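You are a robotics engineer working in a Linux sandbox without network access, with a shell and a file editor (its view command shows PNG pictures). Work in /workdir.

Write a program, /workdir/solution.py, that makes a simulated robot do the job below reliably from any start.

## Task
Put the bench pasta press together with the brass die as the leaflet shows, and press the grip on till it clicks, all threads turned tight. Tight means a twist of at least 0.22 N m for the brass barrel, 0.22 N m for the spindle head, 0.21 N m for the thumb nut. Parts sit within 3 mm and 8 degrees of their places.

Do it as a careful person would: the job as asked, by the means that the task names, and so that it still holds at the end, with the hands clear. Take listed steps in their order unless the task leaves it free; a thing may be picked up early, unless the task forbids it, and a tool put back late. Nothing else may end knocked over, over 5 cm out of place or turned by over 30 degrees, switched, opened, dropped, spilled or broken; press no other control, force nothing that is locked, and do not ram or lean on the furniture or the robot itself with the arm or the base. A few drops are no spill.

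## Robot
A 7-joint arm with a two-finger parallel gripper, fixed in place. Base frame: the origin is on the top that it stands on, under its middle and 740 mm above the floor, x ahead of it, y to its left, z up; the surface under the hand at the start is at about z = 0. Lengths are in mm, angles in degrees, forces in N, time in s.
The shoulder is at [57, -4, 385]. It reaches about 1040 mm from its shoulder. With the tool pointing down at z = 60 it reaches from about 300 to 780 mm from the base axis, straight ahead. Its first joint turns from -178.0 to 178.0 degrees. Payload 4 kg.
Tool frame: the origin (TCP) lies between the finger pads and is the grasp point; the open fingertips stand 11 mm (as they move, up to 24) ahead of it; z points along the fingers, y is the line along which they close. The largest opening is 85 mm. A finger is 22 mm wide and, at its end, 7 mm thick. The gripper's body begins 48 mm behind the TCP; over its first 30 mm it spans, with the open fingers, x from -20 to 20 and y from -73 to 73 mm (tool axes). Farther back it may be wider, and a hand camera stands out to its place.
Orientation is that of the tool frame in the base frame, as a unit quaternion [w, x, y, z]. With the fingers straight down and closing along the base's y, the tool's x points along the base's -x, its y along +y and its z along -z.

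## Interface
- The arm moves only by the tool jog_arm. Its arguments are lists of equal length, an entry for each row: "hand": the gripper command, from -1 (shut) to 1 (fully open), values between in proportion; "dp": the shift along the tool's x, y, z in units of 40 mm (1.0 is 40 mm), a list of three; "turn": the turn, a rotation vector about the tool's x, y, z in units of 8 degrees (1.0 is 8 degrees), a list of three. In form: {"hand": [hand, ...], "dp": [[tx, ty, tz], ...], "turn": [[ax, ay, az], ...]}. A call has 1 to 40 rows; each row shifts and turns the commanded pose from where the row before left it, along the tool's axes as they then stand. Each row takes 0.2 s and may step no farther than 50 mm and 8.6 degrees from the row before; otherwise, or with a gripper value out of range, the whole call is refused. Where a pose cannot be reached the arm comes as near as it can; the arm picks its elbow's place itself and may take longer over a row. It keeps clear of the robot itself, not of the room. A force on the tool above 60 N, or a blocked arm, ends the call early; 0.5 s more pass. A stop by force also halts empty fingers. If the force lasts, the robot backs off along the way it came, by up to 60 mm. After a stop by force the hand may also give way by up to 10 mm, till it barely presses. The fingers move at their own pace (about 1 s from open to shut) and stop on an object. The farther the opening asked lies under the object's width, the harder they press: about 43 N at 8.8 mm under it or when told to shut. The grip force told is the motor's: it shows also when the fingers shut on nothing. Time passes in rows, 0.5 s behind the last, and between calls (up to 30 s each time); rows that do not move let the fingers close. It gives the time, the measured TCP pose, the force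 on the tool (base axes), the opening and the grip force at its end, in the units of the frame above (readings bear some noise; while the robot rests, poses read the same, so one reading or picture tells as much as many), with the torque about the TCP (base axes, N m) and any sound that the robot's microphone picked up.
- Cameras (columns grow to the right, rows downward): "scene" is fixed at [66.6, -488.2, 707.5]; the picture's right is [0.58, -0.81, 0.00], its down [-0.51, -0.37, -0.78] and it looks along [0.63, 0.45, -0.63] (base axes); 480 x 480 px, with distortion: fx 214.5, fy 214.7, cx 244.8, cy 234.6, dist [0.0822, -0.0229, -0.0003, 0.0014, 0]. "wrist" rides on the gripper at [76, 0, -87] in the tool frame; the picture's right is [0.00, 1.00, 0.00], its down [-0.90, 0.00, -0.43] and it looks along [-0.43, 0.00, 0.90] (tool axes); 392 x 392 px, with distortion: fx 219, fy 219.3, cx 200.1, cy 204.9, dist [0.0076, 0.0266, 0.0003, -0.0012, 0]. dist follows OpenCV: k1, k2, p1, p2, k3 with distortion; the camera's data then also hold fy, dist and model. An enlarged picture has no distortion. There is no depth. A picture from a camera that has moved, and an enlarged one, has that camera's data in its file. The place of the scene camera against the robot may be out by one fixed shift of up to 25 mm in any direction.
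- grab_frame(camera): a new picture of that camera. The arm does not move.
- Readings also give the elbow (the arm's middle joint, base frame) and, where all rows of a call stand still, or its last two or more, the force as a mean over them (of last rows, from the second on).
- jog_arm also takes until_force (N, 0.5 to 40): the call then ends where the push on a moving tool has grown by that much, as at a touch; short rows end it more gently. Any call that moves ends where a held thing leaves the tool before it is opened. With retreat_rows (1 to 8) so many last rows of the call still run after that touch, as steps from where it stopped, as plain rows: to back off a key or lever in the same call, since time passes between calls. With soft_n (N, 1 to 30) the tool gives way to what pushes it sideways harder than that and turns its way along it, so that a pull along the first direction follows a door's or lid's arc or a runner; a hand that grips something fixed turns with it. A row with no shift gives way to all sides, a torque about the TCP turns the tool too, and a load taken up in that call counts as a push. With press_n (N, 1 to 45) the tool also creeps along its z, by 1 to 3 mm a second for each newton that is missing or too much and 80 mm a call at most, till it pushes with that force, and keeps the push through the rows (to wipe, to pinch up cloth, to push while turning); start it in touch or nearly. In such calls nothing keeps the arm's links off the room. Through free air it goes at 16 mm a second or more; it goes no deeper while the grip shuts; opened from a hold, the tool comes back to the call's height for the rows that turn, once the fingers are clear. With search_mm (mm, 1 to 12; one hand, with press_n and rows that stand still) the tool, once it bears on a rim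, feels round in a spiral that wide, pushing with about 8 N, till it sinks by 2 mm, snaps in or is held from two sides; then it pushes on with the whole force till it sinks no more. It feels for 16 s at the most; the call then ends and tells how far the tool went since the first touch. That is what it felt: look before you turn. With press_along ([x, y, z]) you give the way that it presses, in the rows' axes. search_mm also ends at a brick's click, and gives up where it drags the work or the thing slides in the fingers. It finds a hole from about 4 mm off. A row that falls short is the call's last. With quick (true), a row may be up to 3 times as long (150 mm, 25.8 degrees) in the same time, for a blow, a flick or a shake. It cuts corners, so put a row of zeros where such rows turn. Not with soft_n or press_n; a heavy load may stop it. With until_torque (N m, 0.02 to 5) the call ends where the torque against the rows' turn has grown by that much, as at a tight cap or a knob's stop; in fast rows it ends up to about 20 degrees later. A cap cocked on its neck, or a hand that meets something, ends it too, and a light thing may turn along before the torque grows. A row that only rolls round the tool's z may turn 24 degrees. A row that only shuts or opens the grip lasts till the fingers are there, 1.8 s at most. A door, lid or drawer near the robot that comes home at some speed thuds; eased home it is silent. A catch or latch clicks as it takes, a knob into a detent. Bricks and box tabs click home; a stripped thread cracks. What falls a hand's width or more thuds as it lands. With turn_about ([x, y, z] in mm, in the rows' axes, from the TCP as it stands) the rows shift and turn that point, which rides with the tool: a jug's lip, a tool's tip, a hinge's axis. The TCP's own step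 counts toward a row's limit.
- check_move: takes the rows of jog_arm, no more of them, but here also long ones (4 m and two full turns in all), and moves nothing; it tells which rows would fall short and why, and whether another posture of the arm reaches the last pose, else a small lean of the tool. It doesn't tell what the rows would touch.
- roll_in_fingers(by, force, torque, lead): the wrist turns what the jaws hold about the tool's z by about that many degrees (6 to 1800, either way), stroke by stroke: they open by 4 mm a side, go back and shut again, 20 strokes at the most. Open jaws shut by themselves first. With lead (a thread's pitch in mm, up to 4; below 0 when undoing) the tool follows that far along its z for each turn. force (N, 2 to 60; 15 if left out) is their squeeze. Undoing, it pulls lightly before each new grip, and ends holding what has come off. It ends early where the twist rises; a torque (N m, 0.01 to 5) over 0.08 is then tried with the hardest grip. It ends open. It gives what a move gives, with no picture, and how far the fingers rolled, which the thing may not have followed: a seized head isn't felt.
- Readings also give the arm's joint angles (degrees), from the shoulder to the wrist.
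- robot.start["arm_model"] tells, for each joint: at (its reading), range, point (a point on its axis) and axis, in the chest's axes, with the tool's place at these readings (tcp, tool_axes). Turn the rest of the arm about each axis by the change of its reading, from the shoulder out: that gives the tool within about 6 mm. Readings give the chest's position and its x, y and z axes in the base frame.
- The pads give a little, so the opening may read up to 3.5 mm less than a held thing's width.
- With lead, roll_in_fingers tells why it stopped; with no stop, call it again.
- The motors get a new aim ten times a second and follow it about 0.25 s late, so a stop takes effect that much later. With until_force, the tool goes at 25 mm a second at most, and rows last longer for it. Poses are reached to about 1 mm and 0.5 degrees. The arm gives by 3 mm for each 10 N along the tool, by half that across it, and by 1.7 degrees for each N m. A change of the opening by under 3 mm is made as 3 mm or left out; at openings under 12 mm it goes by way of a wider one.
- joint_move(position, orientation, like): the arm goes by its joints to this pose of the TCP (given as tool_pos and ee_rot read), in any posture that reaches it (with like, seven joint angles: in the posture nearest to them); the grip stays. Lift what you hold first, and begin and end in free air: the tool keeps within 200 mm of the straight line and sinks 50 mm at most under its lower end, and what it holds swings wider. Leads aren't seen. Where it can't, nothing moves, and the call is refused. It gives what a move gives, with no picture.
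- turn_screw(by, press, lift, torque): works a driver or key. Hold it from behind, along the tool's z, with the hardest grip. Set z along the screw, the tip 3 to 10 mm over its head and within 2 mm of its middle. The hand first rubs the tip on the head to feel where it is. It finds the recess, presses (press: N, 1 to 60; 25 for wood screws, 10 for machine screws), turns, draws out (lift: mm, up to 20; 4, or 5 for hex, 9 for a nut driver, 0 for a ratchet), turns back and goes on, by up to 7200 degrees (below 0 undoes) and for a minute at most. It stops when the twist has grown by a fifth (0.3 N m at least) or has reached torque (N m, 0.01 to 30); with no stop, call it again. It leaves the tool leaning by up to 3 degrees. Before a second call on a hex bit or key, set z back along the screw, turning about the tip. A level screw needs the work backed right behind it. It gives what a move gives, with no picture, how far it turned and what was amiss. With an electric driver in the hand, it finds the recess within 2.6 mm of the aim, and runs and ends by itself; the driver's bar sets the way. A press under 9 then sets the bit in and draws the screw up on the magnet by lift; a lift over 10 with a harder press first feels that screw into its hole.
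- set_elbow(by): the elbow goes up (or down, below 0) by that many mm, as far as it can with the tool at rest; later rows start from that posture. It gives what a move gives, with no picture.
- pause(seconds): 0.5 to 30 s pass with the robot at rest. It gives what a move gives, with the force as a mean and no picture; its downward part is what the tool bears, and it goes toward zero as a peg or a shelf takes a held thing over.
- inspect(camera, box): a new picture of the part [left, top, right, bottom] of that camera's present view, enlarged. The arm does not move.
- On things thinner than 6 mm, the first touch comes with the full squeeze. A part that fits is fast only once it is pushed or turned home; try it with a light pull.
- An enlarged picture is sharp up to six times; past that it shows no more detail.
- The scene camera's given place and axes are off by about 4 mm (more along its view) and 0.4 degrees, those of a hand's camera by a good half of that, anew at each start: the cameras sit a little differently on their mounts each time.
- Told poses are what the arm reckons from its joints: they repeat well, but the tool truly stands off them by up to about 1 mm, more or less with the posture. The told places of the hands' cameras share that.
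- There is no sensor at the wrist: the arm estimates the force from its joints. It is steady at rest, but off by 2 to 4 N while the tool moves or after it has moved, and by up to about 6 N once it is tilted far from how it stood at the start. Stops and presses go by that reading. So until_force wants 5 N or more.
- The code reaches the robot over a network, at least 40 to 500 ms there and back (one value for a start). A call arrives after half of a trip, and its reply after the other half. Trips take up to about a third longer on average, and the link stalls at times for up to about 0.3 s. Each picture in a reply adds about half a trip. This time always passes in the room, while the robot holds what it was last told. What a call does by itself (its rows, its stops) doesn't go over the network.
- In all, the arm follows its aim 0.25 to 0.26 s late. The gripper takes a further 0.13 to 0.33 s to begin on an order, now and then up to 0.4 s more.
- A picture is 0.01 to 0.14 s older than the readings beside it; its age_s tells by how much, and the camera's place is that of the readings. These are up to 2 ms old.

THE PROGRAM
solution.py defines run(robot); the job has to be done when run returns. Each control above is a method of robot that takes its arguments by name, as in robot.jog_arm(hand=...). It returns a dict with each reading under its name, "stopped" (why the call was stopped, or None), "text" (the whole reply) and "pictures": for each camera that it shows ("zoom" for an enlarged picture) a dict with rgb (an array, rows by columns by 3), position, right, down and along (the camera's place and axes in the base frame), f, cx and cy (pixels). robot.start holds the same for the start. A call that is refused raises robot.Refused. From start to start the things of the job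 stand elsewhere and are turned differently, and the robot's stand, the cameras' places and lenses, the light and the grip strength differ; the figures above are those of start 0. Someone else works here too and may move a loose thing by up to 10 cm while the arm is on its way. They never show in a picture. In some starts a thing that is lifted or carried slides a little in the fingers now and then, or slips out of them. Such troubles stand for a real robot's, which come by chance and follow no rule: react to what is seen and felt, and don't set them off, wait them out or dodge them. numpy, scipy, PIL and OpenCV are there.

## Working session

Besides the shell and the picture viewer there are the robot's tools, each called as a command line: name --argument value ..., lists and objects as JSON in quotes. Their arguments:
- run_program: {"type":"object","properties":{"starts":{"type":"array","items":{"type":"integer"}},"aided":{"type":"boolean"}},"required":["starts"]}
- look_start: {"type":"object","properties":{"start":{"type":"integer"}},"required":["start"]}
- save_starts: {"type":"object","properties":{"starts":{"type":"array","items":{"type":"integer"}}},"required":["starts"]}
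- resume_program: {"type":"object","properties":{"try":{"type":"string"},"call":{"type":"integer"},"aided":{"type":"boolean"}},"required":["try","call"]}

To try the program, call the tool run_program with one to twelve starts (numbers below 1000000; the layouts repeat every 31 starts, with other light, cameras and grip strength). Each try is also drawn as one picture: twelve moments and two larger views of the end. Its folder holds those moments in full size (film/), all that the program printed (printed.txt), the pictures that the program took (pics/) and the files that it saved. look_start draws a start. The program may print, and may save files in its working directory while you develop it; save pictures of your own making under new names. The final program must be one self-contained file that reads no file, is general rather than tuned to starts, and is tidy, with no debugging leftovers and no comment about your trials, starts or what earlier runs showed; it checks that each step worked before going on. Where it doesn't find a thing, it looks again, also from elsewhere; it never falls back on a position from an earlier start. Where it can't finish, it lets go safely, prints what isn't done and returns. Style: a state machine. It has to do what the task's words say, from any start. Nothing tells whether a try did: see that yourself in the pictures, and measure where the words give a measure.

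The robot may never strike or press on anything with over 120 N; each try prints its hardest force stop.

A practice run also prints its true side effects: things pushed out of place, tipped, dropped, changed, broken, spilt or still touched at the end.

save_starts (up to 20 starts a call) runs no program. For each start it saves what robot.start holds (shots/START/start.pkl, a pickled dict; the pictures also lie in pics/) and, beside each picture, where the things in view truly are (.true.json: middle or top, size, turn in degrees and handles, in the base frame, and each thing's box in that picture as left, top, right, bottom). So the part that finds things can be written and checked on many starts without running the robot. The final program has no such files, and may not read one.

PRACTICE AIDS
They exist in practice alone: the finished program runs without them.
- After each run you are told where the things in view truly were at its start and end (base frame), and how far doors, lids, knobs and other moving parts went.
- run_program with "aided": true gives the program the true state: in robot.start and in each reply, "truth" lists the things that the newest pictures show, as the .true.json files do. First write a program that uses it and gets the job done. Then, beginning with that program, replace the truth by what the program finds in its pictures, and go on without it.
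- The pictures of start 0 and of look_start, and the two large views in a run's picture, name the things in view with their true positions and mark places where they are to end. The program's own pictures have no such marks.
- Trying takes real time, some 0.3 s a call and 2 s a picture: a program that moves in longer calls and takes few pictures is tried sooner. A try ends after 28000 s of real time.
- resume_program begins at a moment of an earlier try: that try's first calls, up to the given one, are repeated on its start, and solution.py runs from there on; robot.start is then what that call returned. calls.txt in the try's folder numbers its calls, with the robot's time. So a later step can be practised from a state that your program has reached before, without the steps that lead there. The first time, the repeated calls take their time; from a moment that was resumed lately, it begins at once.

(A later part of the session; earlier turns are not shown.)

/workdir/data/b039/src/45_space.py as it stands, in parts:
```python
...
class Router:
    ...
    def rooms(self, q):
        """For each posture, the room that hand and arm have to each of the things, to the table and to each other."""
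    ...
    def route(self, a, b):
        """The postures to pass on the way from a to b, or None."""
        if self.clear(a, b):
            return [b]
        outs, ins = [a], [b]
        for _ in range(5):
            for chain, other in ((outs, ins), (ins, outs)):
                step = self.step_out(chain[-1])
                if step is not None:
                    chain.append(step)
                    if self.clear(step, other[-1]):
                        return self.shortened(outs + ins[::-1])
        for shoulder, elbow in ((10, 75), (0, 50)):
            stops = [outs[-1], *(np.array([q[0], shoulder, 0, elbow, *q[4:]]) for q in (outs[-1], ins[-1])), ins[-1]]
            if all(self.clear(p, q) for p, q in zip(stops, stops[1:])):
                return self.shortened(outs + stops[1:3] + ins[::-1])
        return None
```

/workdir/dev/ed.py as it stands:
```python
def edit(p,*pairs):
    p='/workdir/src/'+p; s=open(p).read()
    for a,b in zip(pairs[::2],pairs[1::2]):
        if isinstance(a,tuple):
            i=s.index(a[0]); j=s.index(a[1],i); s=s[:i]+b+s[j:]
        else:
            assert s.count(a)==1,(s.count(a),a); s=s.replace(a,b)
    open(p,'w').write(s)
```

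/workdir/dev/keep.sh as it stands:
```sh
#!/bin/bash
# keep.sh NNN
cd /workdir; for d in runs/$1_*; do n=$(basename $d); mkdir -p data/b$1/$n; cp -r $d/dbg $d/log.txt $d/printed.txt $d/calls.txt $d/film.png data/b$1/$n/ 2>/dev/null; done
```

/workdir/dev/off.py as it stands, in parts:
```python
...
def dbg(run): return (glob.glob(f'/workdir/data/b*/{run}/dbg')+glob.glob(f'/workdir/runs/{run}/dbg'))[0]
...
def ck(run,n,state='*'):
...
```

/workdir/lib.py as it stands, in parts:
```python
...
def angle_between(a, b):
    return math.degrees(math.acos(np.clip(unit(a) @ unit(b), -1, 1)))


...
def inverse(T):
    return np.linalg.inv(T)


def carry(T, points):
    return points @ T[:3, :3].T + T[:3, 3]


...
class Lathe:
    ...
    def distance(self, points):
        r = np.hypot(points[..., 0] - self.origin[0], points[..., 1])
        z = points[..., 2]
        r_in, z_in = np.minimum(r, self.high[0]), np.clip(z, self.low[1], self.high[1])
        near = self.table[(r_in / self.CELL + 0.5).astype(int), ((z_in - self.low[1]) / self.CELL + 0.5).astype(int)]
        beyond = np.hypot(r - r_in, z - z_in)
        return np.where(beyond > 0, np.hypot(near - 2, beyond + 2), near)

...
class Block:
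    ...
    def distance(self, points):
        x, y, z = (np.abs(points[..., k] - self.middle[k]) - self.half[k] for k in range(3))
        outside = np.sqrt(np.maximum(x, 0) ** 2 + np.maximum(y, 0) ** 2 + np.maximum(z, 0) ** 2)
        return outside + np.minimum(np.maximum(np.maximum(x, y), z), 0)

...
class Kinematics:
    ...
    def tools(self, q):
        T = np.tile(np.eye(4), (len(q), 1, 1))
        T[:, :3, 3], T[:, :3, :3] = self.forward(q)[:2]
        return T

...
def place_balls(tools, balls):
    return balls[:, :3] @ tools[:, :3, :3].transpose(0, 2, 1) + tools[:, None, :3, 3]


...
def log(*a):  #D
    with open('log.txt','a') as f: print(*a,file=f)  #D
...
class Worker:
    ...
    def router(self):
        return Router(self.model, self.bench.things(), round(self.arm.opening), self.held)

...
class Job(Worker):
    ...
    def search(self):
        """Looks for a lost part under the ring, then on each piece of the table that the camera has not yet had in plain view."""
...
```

run_program --starts '[3,6,8,10,15,18,19,22,24,25]' --aided true

```text
start 3: the program ran to its end; ended at 1821 s after 732 calls; force stops 1, the hardest at 69 N; side effects: none; picture: runs/044_start3/film.png
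truly, at the start (base frame, mm): brass die middle [287.0, 303.0, 9.0], turned -22.0 degrees; piston middle [120.0, 325.0, 21.0], turned -11.0 degrees; crank arm middle [759.0, 103.0, 14.0], turned -63.0 degrees; brass barrel middle [470.0, 208.0, 33.0], turned 127.0 degrees; spindle head middle [555.0, 392.0, 19.0], turned 122.0 degrees; thumb nut middle [609.0, 319.0, 10.0], turned -60.0 degrees; wooden grip middle [681.0, 292.0, 13.0], turned -46.0 degrees; leaflet middle [356.0, 560.0, 133.0], turned 2.0 degrees; crank rest middle [642.0, 165.0, 6.0], turned 0.0 degrees; blue die middle [170.0, 160.0, 9.0], turned 0.0 degrees
truly, at the end (base frame, mm): crank arm middle [470.0, 279.0, 258.0], turned 44.0 degrees; brass barrel middle [440.0, 250.0, 138.0], turned 168.0 degrees; spindle head middle [440.0, 250.0, 220.0], turned 45.0 degrees; thumb nut middle [440.0, 250.0, 264.0], turned -38.0 degrees; wooden grip middle [503.0, 311.0, 280.0], turned -50.0 degrees; leaflet middle [356.0, 560.0, 133.0], turned 2.0 degrees
The press is together: its threads are tight and the grip has clicked on.

start 6: the program ran to its end; ended at 1947 s after 829 calls; force stops 0; side effects: none; picture: runs/044_start6/film.png
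truly, at the start (base frame, mm): brass die middle [2.0, 450.0, 9.0], turned -167.0 degrees; piston middle [145.0, 318.0, 21.0], turned -116.0 degrees; crank arm middle [649.0, 218.0, 14.0], turned -106.0 degrees; brass barrel middle [228.0, 281.0, 33.0], turned -90.0 degrees; spindle head middle [738.0, 168.0, 19.0], turned -129.0 degrees; thumb nut middle [749.0, 401.0, 10.0], turned 82.0 degrees; wooden grip middle [459.0, 354.0, 13.0], turned -62.0 degrees; leaflet middle [390.0, 599.0, 133.0], turned 4.0 degrees; blue die middle [70.0, 210.0, 9.0], turned 0.0 degrees
truly, at the end (base frame, mm): crank arm middle [382.0, 296.0, 258.0], turned -6.0 degrees; brass barrel middle [340.0, 300.0, 138.0], turned 3.0 degrees; spindle head middle [340.0, 300.0, 220.0], turned -94.0 degrees; thumb nut middle [340.0, 300.0, 264.0], turned -142.0 degrees; wooden grip middle [428.0, 292.0, 280.0], turned -37.0 degrees; crank rest middle [569.0, 259.0, 6.0], turned 18.0 degrees
The press is together: its threads are tight and the grip has clicked on.

start 8: the program ran to its end; ended at 2449 s after 1077 calls; force stops 1, the hardest at 60 N; side effects: none; picture: runs/044_start8/film.png
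truly, at the start (base frame, mm): brass die middle [177.0, 427.0, 9.0], turned 11.0 degrees; piston middle [222.0, 321.0, 21.0], turned 41.0 degrees; crank arm middle [535.0, 444.0, 14.0], turned 149.0 degrees; brass barrel middle [372.0, 227.0, 33.0], turned -12.0 degrees; spindle head middle [763.0, 221.0, 19.0], turned -36.0 degrees; thumb nut middle [518.0, 287.0, 10.0], turned 113.0 degrees; wooden grip middle [524.0, 49.0, 13.0], turned -96.0 degrees; crank rest middle [592.0, 215.0, 6.0], turned 0.0 degrees
truly, at the end (base frame, mm): crank arm middle [431.0, 307.0, 258.0], turned 10.0 degrees; brass barrel middle [390.0, 300.0, 138.0], turned -102.0 degrees; spindle head middle [390.0, 300.0, 220.0], turned 10.0 degrees; thumb nut middle [390.0, 300.0, 264.0], turned 102.0 degrees; wooden grip middle [386.0, 307.0, 13.0], turned -108.0 degrees
Not done: wooden grip; the wooden grip is nowhere on the table.

start 10: the program ran to its end; ended at 2102 s after 873 calls; force stops 0; side effects: none; picture: runs/044_start10/film.png
truly, at the start (base frame, mm): brass die middle [38.0, 371.0, 9.0], turned -16.0 degrees; piston middle [383.0, 233.0, 21.0], turned -15.0 degrees; crank arm middle [727.0, 143.0, 14.0], turned -77.0 degrees; brass barrel middle [162.0, 311.0, 33.0], turned 25.0 degrees; spindle head middle [473.0, 252.0, 19.0], turned -118.0 degrees; thumb nut middle [620.0, 159.0, 10.0], turned -179.0 degrees; wooden grip middle [524.0, 389.0, 13.0], turned 98.0 degrees; crank rest middle [592.0, 215.0, 6.0], turned 0.0 degrees
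truly, at the end (base frame, mm): crank arm middle [431.0, 308.0, 258.0], turned 11.0 degrees; brass barrel middle [390.0, 300.0, 138.0], turned 124.0 degrees; spindle head middle [390.0, 300.0, 220.0], turned -78.0 degrees; thumb nut middle [390.0, 300.0, 264.0], turned -113.0 degrees; wooden grip middle [476.0, 317.0, 280.0], turned 141.0 degrees; leaflet middle [320.0, 562.0, 133.0], turned 6.0 degrees; crank rest middle [593.0, 215.0, 6.0], turned 0.0 degrees
The press is together: its threads are tight and the grip has clicked on.

start 15: the program ran to its end; ended at 2578 s after 1139 calls; force stops 0; side effects: none; picture: runs/044_start15/film.png
truly, at the start (base frame, mm): brass die middle [304.0, 312.0, 9.0], turned -45.0 degrees; piston middle [18.0, 436.0, 21.0], turned -11.0 degrees; crank arm middle [333.0, 185.0, 14.0], turned -172.0 degrees; brass barrel middle [171.0, 398.0, 33.0], turned 144.0 degrees; spindle head middle [536.0, 290.0, 19.0], turned -59.0 degrees; thumb nut middle [610.0, 129.0, 10.0], turned 171.0 degrees; wooden grip middle [702.0, 331.0, 13.0], turned -154.0 degrees; crank rest middle [592.0, 215.0, 6.0], turned 0.0 degrees
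truly, at the end (base frame, mm): crank arm middle [427.0, 319.0, 258.0], turned 27.0 degrees; brass barrel middle [390.0, 300.0, 138.0], turned -40.0 degrees; spindle head middle [390.0, 300.0, 220.0], turned 28.0 degrees; thumb nut middle [390.0, 300.0, 264.0], turned -170.0 degrees
Not done: wooden grip; the wooden grip is nowhere on the table.

start 18: the program ran to its end; ended at 2092 s after 825 calls; force stops 0; side effects: none; picture: runs/044_start18/film.png
truly, at the start (base frame, mm): brass die middle [393.0, 311.0, 9.0], turned 27.0 degrees; piston middle [682.0, 38.0, 21.0], turned -1.0 degrees; crank arm middle [538.0, 35.0, 14.0], turned -88.0 degrees; brass barrel middle [575.0, 176.0, 33.0], turned -175.0 degrees; spindle head middle [503.0, 331.0, 19.0], turned 124.0 degrees; thumb nut middle [359.0, 210.0, 10.0], turned -56.0 degrees; wooden grip middle [174.0, 380.0, 13.0], turned 56.0 degrees; crank rest middle [258.0, 235.0, 6.0], turned -180.0 degrees
truly, at the end (base frame, mm): crank arm middle [424.0, 126.0, 254.0], turned -146.0 degrees; brass barrel middle [460.0, 150.0, 138.0], turned 109.0 degrees; spindle head middle [460.0, 150.0, 220.0], turned -56.0 degrees; thumb nut middle [116.0, -19.0, 14.0], turned -153.0 degrees; wooden grip middle [174.0, 380.0, 13.0], turned 56.0 degrees; crank rest middle [258.0, 235.0, 6.0], turned -180.0 degrees; leaflet middle [516.0, -153.0, 133.0], turned 177.0 degrees
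Not done: thumb nut, wooden grip; the thumb nut can't be reached.

start 19: the program ran to its end; ended at 2731 s after 1148 calls; force stops 1, the hardest at 60 N; side effects: none; picture: runs/044_start19/film.png
truly, at the start (base frame, mm): brass die middle [108.0, 317.0, 9.0], turned -95.0 degrees; piston middle [344.0, 159.0, 21.0], turned 115.0 degrees; crank arm middle [619.0, 274.0, 14.0], turned -90.0 degrees; brass barrel middle [222.0, 265.0, 33.0], turned 16.0 degrees; spindle head middle [556.0, 343.0, 19.0], turned 77.0 degrees; thumb nut middle [487.0, 239.0, 10.0], turned -166.0 degrees; wooden grip middle [494.0, 163.0, 13.0], turned 150.0 degrees; leaflet middle [346.0, 548.0, 133.0], turned -5.0 degrees; crank rest middle [592.0, 165.0, 6.0], turned 0.0 degrees
truly, at the end (base frame, mm): crank arm middle [430.0, 262.0, 258.0], turned 16.0 degrees; brass barrel middle [390.0, 250.0, 138.0], turned 133.0 degrees; spindle head middle [390.0, 250.0, 220.0], turned 107.0 degrees; thumb nut middle [390.0, 250.0, 264.0], turned -143.0 degrees; wooden grip middle [373.0, 249.0, 13.0], turned 61.0 degrees
Not done: wooden grip; the wooden grip is nowhere on the table.

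start 22: the program ran to its end; ended at 2096 s after 756 calls; force stops 0; side effects: none; picture: runs/044_start22/film.png
truly, at the start (base frame, mm): brass die middle [548.0, 106.0, 9.0], turned -90.0 degrees; piston middle [-13.0, 477.0, 21.0], turned 144.0 degrees; crank arm middle [554.0, 396.0, 14.0], turned 46.0 degrees; brass barrel middle [387.0, 157.0, 33.0], turned 2.0 degrees; spindle head middle [344.0, 270.0, 19.0], turned -77.0 degrees; thumb nut middle [434.0, 258.0, 10.0], turned 22.0 degrees; wooden grip middle [501.0, 233.0, 13.0], turned -68.0 degrees; leaflet middle [310.0, 590.0, 133.0], turned -3.0 degrees; blue die middle [120.0, 210.0, 9.0], turned 0.0 degrees
truly, at the end (base frame, mm): crank arm middle [426.0, 278.0, 258.0], turned -32.0 degrees; brass barrel middle [390.0, 300.0, 138.0], turned -95.0 degrees; spindle head middle [390.0, 300.0, 220.0], turned 149.0 degrees; thumb nut middle [390.0, 300.0, 264.0], turned 69.0 degrees; wooden grip middle [465.0, 254.0, 280.0], turned -78.0 degrees; crank rest middle [592.0, 215.0, 6.0], turned 0.0 degrees
The press is together: its threads are tight and the grip has clicked on.

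start 24: the program ran to its end; ended at 1972 s after 818 calls; force stops 1, the hardest at 72 N; side effects: none; picture: runs/044_start24/film.png
truly, at the start (base frame, mm): brass die middle [271.0, -138.0, 9.0], turned 131.0 degrees; piston middle [229.0, 180.0, 21.0], turned -62.0 degrees; crank arm middle [566.0, -37.0, 14.0], turned -134.0 degrees; brass barrel middle [423.0, 93.0, 33.0], turned -99.0 degrees; spindle head middle [386.0, -68.0, 19.0], turned 131.0 degrees; thumb nut middle [583.0, -297.0, 10.0], turned 82.0 degrees; wooden grip middle [561.0, -403.0, 13.0], turned 148.0 degrees; leaflet middle [573.0, 249.0, 133.0], turned -44.0 degrees; blue die middle [198.0, 99.0, 9.0], turned -45.0 degrees
truly, at the end (base frame, mm): crank arm middle [487.0, -55.0, 254.0], turned -38.0 degrees; brass barrel middle [453.0, -28.0, 138.0], turned -88.0 degrees; spindle head middle [453.0, -28.0, 220.0], turned -128.0 degrees; thumb nut middle [466.0, -32.0, 10.0], turned 142.0 degrees; crank rest middle [535.0, -231.0, 6.0], turned -45.0 degrees; blue die middle [198.0, 99.0, 9.0], turned -45.0 degrees
Not done: thumb nut, wooden grip; the thumb nut is no longer where it was.

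start 25: the program ran to its end; ended at 2566 s after 937 calls; force stops 0; side effects: none; picture: runs/044_start25/film.png
truly, at the start (base frame, mm): brass die middle [216.0, 339.0, 9.0], turned -122.0 degrees; piston middle [311.0, -105.0, 21.0], turned 141.0 degrees; crank arm middle [568.0, -133.0, 14.0], turned 45.0 degrees; brass barrel middle [362.0, -7.0, 33.0], turned 84.0 degrees; spindle head middle [440.0, -103.0, 19.0], turned -147.0 degrees; thumb nut middle [618.0, -267.0, 10.0], turned -31.0 degrees; wooden grip middle [713.0, -249.0, 13.0], turned 132.0 degrees; leaflet middle [558.0, 284.0, 133.0], turned -47.0 degrees; crank rest middle [500.0, -196.0, 6.0], turned -45.0 degrees
truly, at the end (base frame, mm): crank arm middle [458.0, 0.0, 258.0], turned -10.0 degrees; brass barrel middle [417.0, 7.0, 138.0], turned 40.0 degrees; spindle head middle [417.0, 7.0, 220.0], turned 81.0 degrees; thumb nut middle [417.0, 7.0, 264.0], turned 137.0 degrees; wooden grip middle [504.0, -8.0, 280.0], turned 66.0 degrees
The press is together: its threads are tight and the grip has clicked on.
```

```bash
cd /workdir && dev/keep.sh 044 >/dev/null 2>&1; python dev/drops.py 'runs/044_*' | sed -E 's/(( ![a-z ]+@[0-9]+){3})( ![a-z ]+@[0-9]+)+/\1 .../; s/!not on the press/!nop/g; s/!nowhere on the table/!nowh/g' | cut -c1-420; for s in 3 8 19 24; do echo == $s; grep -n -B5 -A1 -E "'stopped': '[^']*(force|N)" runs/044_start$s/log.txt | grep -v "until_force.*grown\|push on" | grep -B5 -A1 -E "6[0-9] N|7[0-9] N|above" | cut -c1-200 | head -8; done
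```

```text
== 044_start3
  die@50 0 | barre@115 97 | head@318 111 | crank@429 0 | nut@489 0 | grip@653 86
== 044_start6
  die@47 0 | barre@183 97 !has left the fingers@211 97 | head@398 111 !now the measured one@431 111 !show in the fingers@455 0 | nut@609 0 | grip@763 86
== 044_start8
  die@47 0 | barre@107 0 | head@245 111 | crank@344 0 | nut@414 0 | grip@520 !nowh@539 !nop@626 !nowh@655 ... G
== 044_start10
  barre@152 97 | head@363 111 P 111 | crank@523 0 !has left the fingers@548 0 | nut@612 0
== 044_start15
  die@53 0 | barre@139 97 | head@283 111 | crank@382 45 | nut@459 0 !nut has been moved@488 !longer where it was@493 0 | grip@619 !nowh@637 !nop@720 !nowh@750 ... G
== 044_start18
  die@49 0 | barre@123 97 | head@326 111 | crank@422 4 | nut@479 94 !show in the fingers@539 180 P !now the measured one@593 !nowh@610 !nop@680 ... 74(TRUE 90 err7 @789) N !nut can't be reached@789 39(TRUE 90 err8 @797) N !nut can't be reached@797 90 N !nut can't be reached@808 75(TRUE 90 err8 @817) N !nut can't be reached@817 G
== 044_start19
  die@46 0 !now the measured one@81 0 | barre@131 97 | head@299 111 P 111 | crank@454 0 | nut@518 0 | grip@632 !nowh@653 !nop@728 !nowh@758 ... G
== 044_start22
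  die@49 0 | barre@142 97 | head@303 111 | crank@402 0 | nut@471 !longer where it was@494 !place from both sides@532 0 | grip@654 86 P 86
== 044_start24
  die@49 0 | barre@117 97 | head@295 111 | nut@448 !longer where it was@468 !longer where it was@498 !nowh@524 ... G
== 044_start25
  die@51 0 | pisto@248 !nowh@276 !nop@353 0 P 0 | head@485 111 | crank@641 0 | grip@863 86
== 3
290-===== PARK 2 t 571.9 call 241
291->> 242 joint_move {} 0 575.5 [134.3, 329.1, 394.0] [-0.5, 1.6, -0.1] 0.0 46.0 [32, 42, -32, 85, -22, 102, 134] {}
292->> 243 joint_move {} 0 578.1 [547.1, 251.8, 216.7] [-1.2, 2.2, -0.7] 0.07 46.0 [4, 72, -4, 46, -41, 104, 134] {}
293->> 244 joint_move {} 0 579.5 [546.7, 251.4, 98.4] [-0.4, 0.5, 1.0] 0.07 46.0 [4, 84, -4, 40, -39, 100, 138] {}
294->> 245 joint_move {} 0 581.2 [519.1, 252.7, 80.2] [38.6, 8.8, 11.8] -0.21 46.0 [6, 80, 2, 54, -44, 92, 147] {}
295:>> 246 joint_move {} 0 582.4 [519.3, 252.5, 80.5] [1.3, 0.7, -2.1] -0.04 46.0 [6, 79, 1, 55, -43, 90, 147] {'stopped': 'the force on the tool passed its limit at 69 N (the readings are from after 
296-SETBACK the arm was stopped on its way: the force on the tool passed its limit at 69 N (the readings are from after the stop); the commanded pose is now the measured one
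--
== 8
247->> 211 jog_arm {'until_force': 18} 6 562.9 [209.6, 332.4, 116.2] [-1.7, -0.5, -5.0] 0.1 18.0 [94, 66, 0, 88, 34, 80, 17] {}
248-held 212 piston score 0.82 len 417 ([0.81, 0.82, 0.82, 0.82, 0.82], 5) [0.8 0.4] [220.8 321.   69.9]
249-===== PARK 2 t 562.9 call 212
250->> 213 joint_move {} 0 567.8 [264.5, 353.0, 119.9] [-2.4, 1.2, -3.9] 0.08 18.0 [81, 65, -24, 108, 75, 82, 3] {}
251->> 214 joint_move {} 0 569.1 [301.1, 316.4, 88.9] [-2.1, 1.6, -3.5] 0.08 18.0 [77, 69, -21, 113, 82, 79, -4] {}
252:>> 215 joint_move {} 0 570.4 [324.0, 312.4, 75.5] [-1.9, 1.2, -3.4] 0.02 18.0 [75, 70, -19, 113, 85, 78, -5] {'stopped': 'the force on the tool passed its limit at 60 N (the readings are from afte
253-SETBACK the arm was stopped on its way: the force on the tool passed its limit at 60 N (the readings are from after the stop); the commanded pose is now the measured one
--
== 19
277->> 231 joint_move {} 0 587.2 [463.6, 522.4, 346.9] [-0.6, 0.4, 2.1] 0.14 17.6 [48, 27, -5, 104, -76, -2, 60] {}
278->> 232 joint_move {} 0 590.0 [363.0, 447.1, 242.1] [1.1, 0.7, 1.6] 0.13 17.6 [68, 33, -8, 114, -98, -38, 39] {}
279->> 233 joint_move {} 0 592.8 [282.2, 282.8, 261.9] [-1.4, 1.8, 0.5] -0.05 17.6 [89, 39, -9, 124, -116, -72, 15] {}
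280->> 234 joint_move {} 0 594.6 [282.7, 283.8, 140.9] [-0.7, 0.9, 1.8] 0.08 17.6 [91, 58, -6, 122, -109, -65, -2] {}
281->> 235 joint_move {} 0 596.0 [301.2, 264.2, 87.2] [-0.1, -0.6, 0.6] 0.23 17.6 [90, 67, -3, 123, -101, -61, -11] {}
282:>> 236 joint_move {} 0 597.3 [324.0, 260.0, 74.7] [-2.7, 0.0, 1.9] 0.2 17.6 [87, 69, -2, 123, -97, -60, -13] {'stopped': 'the force on the tool passed its limit at 60 N (the readings are from afte
283-SETBACK the arm was stopped on its way: the force on the tool passed its limit at 60 N (the readings are from after the stop); the commanded pose is now the measured one
--
== 24
254->> 221 jog_arm {} 3 569.5 [243.8, 180.9, 26.2] [-1.3, -0.7, 0.6] -0.25 45.9 [1, 84, -34, 89, 13, 72, 144] {}
255->> 222 jog_arm {'until_force': 18} 6 573.1 [243.6, 180.8, 96.5] [-1.3, -0.7, 1.6] -0.37 45.9 [-1, 76, -37, 94, 10, 74, 141] {}
256-held 223 piston score 0.79 len 454 ([0.79, 0.79, 0.79, 0.79, 0.79], 5) [0.4 0.3] [229.5 181.2  69.8]
257-===== PARK 2 t 573.1 call 223
258->> 224 joint_move {} 0 578.6 [360.5, 61.1, 154.8] [0.6, -1.4, -2.1] 0.12 45.9 [56, 58, -13, 137, 79, 67, 161] {}
259:>> 225 joint_move {} 0 580.6 [446.1, 46.5, 92.8] [-3.4, 2.2, 1.8] -0.13 45.9 [46, 66, -4, 125, 90, 63, 168] {'stopped': 'the force on the tool passed its limit at 72 N (the readings are from after
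260-SETBACK the arm was stopped on its way: the force on the tool passed its limit at 72 N (the readings are from after the stop); the commanded pose is now the measured one
--
```

```bash
cd /workdir && cat > tmp/fs.py <<'E'
import sys,re; sys.path[:0]=['/workdir/dev']
from off import *
for s,n,calls in ((3,241,(244,245,246)),(8,212,(213,214,215)),(19,None,(234,235,236)),(24,223,(223,224,225))):
    run=f'044_start{s}'; L=open(dbg(run)+'/../log.txt').read()
    if n is None: n=max(int(x) for x in re.findall(r'===== PARK \d+ t \S+ call (\d+)',L) if int(x)<calls[0])
    j=ck(run,n,'PARK'); S=j.bench.stand; r=j.router(); print(s,'held',j.held.shape.name,j.held.place,j.held_width)
    for c in calls:
        m=re.search(r'>> %d \w+ .*?\[([-\d, ]+)\] \{'%c,L); q=np.array([float(x) for x in m.group(1).split(',')])
        T=j.model.tools(q[None]); cen=place_balls(T,r.balls)[0]; out=[]
        for t in r.things:
            d=t.distance(cen,30+r.balls[:,3])-r.balls[:,3]; k=np.argmin(d)
            if d[k]<25: out.append((t.shape.name,round(d[k]),r.balls[k].round().tolist(),carry(inverse(S.pose),cen[k]).round().tolist()))
        print('  ',c,'part',carry(inverse(S.pose),(T[0]@j.held.pose)[:3,3]),round(angle_between((T[0]@j.held.pose)[:3,2],Z)),out)
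E
python tmp/fs.py
```

```text
3 held piston [-12.3   0.2  26.1] 47
   244 part [92.8 13.  78.5] 1 []
   245 part [65.5 13.7 55.7] 1 [('stand', -2, [8.0, -27.0, 18.0, 4.0], [43.0, -2.0, 77.0]), ('brass die', 20, [8.0, -27.0, 18.0, 4.0], [43.0, -2.0, 77.0]), ('brass barrel', 11, [8.0, -27.0, 18.0, 4.0], [43.0, -2.0, 77.0])]
   246 part [69.  16.5 56. ] 3 [('stand', 1, [8.0, -27.0, 18.0, 4.0], [46.0, 1.0, 77.0]), ('brass die', 23, [8.0, -27.0, 18.0, 4.0], [46.0, 1.0, 77.0]), ('brass barrel', 13, [8.0, -27.0, 18.0, 4.0], [46.0, 1.0, 77.0])]
8 held piston [32.  -0.1 37. ] 18
   213 part [-114.6   52.3   71.9] 1 []
   214 part [-72.7  16.2  41.5] 0 [('stand', 10, [4.0, -6.0, 47.0, 3.0], [-52.0, 5.0, 61.0])]
   215 part [-47.9  13.   34.7] 1 [('stand', -3, [-8.0, -2.0, 24.0, 3.0], [-41.0, 8.0, 76.0]), ('brass die', 20, [-8.0, -2.0, 23.0, 3.0], [-42.0, 9.0, 77.0]), ('brass barrel', 11, [-8.0, -2.0, 23.0, 3.0], [-42.0, 9.0, 77.0])]
19 held piston [-32.1  -0.2  34.6] 18
   234 part [-93.5  29.4  96.5] 0 []
   235 part [-71.3   7.2  43.9] 1 [('stand', 7, [-5.0, -12.0, 43.0, 3.0], [-49.0, 14.0, 63.0]), ('brass barrel', 24, [8.0, -12.0, 21.0, 4.0], [-60.0, 18.0, 85.0])]
   236 part [-51.7  -0.8  30.2] 1 [('stand', -4, [8.0, -12.0, 21.0, 4.0], [-40.0, 10.0, 71.0]), ('brass die', 23, [8.0, -12.0, 21.0, 4.0], [-40.0, 10.0, 71.0]), ('brass barrel', 15, [8.0, -12.0, 13.0, 4.0], [-47.0, 11.0, 75.0])]
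24 held piston [-16.    0.4  25.6] 47Traceback (most recent call last):
  File "/workdir/tmp/fs.py", line 8, in <module>
    m=re.search(r'>> %d \w+ .*?\[([-\d, ]+)\] \{'%c,L); q=np.array([float(x) for x in m.group(1).split(',')])
                                                                                      ^^^^^^^
AttributeError: 'NoneType' object has no attribute 'group'
```

```bash
cd /workdir && python - <<'E'
import sys; sys.path[:0]=['dev']
from ed import edit
edit('45_space.py',
'''        """The postures to pass on the way from a to b, or None."""
''','''        """The postures to pass on the way from a to b, or None."""
        if self.rooms(b[None]).min() < 1.5:
            return None
''')
E
for s in 8 19; do grep -v '^>>' runs/044_start$s/log.txt | grep -v "^rest?" | awk '/^DROP wooden/{f=1} f' | awk '/SEARCH/{f=1} f' | head -9 | cut -c1-110; done; grep -v '^>>' runs/044_start24/log.txt | grep -v "^rest?" | awk '/^DROP thumb/{f=1} f' | awk '/SEARCH/{f=1} f' | head -16 | cut -c1-110; grep "^DROP wooden" runs/044_start15/log.txt
```

```text
===== SEARCH 6 t 1539.8 call 539
spot 543 thumb nut score 0.0 len 0
spot 543 [389.9 300.2  -0. ] None
unseen 191 [ 0. -0. -0.]
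spot 546 thumb nut score 0.0 len 0
spot 546 [550.4  90.6  15. ] None
unseen 135 [ 160. -210.   15.]
spot 549 thumb nut score 0.0 len 0
spot 549 [534.1 615.6  15. ] None
===== SEARCH 6 t 1793.0 call 653
spot 656 thumb nut score 0.0 len 0
spot 656 [390.8 249.6  -0. ] None
unseen 188 [0. 0. 0.]
spot 659 thumb nut score 0.0 len 0
spot 659 [550.  39.  15.] None
unseen 132 [ 160. -210.   15.]
spot 662 thumb nut score 0.0 len 0
spot 662 [538.9 519.5  15. ] None
===== SEARCH 5 t 1240.3 call 464
spot 468 thumb nut score 0.73 len 188
spot 468 [464.7 -28.8  15. ] ('thumb nut', array([466.3, -31.4,   9.5]), 0.73, 62)
===== LOCATE 5 t 1247.8 call 468
spot 473 thumb nut score 0.0 len 0
spot 473 [466.3 -31.4   9.5] None
spot 476 thumb nut score 0.0 len 0
spot 476 [465.4 -36.7  15. ] None
spot 477 thumb nut score 0.0 len 0
spot 477 [466.3 -31.4   9.5] None
SETBACK the thumb nut is no longer where it was
===== RECOVER 5 t 1263.9 call 477
===== SURVEY 5 t 1268.5 call 478
spot 483 thumb nut score 0.0 len 0
spot 483 [468.7 -17.5  15. ] None
spot 484 thumb nut score 0.0 len 0
DROP wooden grip [ 5.  -2.3 11.9]
```

```bash
cd /workdir && wc -l src/* && ls runs | tail -20
```

```text
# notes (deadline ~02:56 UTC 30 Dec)
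Leaflet: 1 stand (bolted) 2 brass die (wide side up) 3 barrel (knurled collar down, thread) 4 piston (stem up) 5 spindle head (thread) 6 crank (square hole, pin up; from above: plate at top, crank points right) 7 thumb nut (boss down) 8 wooden grip (narrow end down) on the pin
dev/base.py = exploration helpers, dev/mont.py COLS SCALE files -> tmp/m.png
Layouts: parts r=256..877 from base; die/piston/nut upright always; barrel tilt97, head tilt111, grip tilt86; crank flat / on rest (z+12) / leaning 14-22deg. truth yaw useless for lying parts.
joint_move(like=) follows posture exactly. dev/kin.py IK verified. jog_arm returns no pictures. commanded pose persists between jog calls.
Gripper (b=-z): pad 22x37.5x7, tip(w)=sqrt(57.15^2-(w/2-5.1)^2)-32.7; opening=42.55*(hand+1); body r37.5 b>100; box x-55..-32 b84..120 y+-17; camera x61..95 b83..116; white cam x31..76 b140..165 y+-45
dev/pic.py: load(), proj(), ortho(P,o,ex,ey,xr,yr,res,grid,gamma)
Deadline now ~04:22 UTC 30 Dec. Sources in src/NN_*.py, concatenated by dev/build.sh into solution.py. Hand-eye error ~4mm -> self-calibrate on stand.
runs/005,007 (start1) have measuring pictures.
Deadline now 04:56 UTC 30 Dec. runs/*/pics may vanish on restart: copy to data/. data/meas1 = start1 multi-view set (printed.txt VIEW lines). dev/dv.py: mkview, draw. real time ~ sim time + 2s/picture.
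joint_move sometimes refuses ("found no way") -> need fallback.
[ctx7] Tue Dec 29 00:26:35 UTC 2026 applying TODO (router, planner, park)
dev/dry.py all 0|1 / drop SEED REPS / <partword> SEED REPS = offline kinematic dry run of the state machine
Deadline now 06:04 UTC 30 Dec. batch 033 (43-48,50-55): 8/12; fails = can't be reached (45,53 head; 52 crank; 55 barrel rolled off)
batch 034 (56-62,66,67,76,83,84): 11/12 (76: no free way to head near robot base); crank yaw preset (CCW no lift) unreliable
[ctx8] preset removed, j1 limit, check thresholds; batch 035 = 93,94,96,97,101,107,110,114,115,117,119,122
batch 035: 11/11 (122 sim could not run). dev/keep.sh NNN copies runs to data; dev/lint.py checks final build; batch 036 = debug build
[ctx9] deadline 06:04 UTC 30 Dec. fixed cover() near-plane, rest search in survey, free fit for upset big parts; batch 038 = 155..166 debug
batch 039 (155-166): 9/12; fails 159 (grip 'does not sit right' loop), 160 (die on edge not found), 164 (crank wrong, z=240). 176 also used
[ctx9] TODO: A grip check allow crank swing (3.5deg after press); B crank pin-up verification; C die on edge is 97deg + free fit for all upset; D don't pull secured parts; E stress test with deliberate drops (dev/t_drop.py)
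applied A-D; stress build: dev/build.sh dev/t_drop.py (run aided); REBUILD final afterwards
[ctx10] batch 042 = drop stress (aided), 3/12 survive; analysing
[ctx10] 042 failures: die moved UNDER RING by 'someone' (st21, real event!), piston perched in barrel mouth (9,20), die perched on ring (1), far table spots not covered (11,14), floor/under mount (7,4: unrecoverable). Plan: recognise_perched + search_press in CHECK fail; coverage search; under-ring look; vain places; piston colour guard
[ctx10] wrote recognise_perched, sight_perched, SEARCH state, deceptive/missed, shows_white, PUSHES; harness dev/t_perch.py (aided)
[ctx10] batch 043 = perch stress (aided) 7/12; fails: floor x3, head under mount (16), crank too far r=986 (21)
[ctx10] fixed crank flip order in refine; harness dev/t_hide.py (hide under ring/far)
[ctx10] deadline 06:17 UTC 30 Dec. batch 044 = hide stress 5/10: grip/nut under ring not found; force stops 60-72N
    90 src/00_head.py
   200 src/10_shapes.py
    38 src/20_kit.py
   154 src/30_fit.py
   346 src/35_find.py
    93 src/40_kin.py
   164 src/45_space.py
   188 src/50_arm.py
    13 src/55_debug.py
   284 src/60_plan.py
   121 src/65_bench.py
   691 src/70_job.py
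  2382 total
043_start16
043_start2
043_start20
043_start21
043_start23
043_start26
043_start28
043_start29
043_start5
043_start9
044_start10
044_start15
044_start18
044_start19
044_start22
044_start24
044_start25
044_start3
044_start6
044_start8
```

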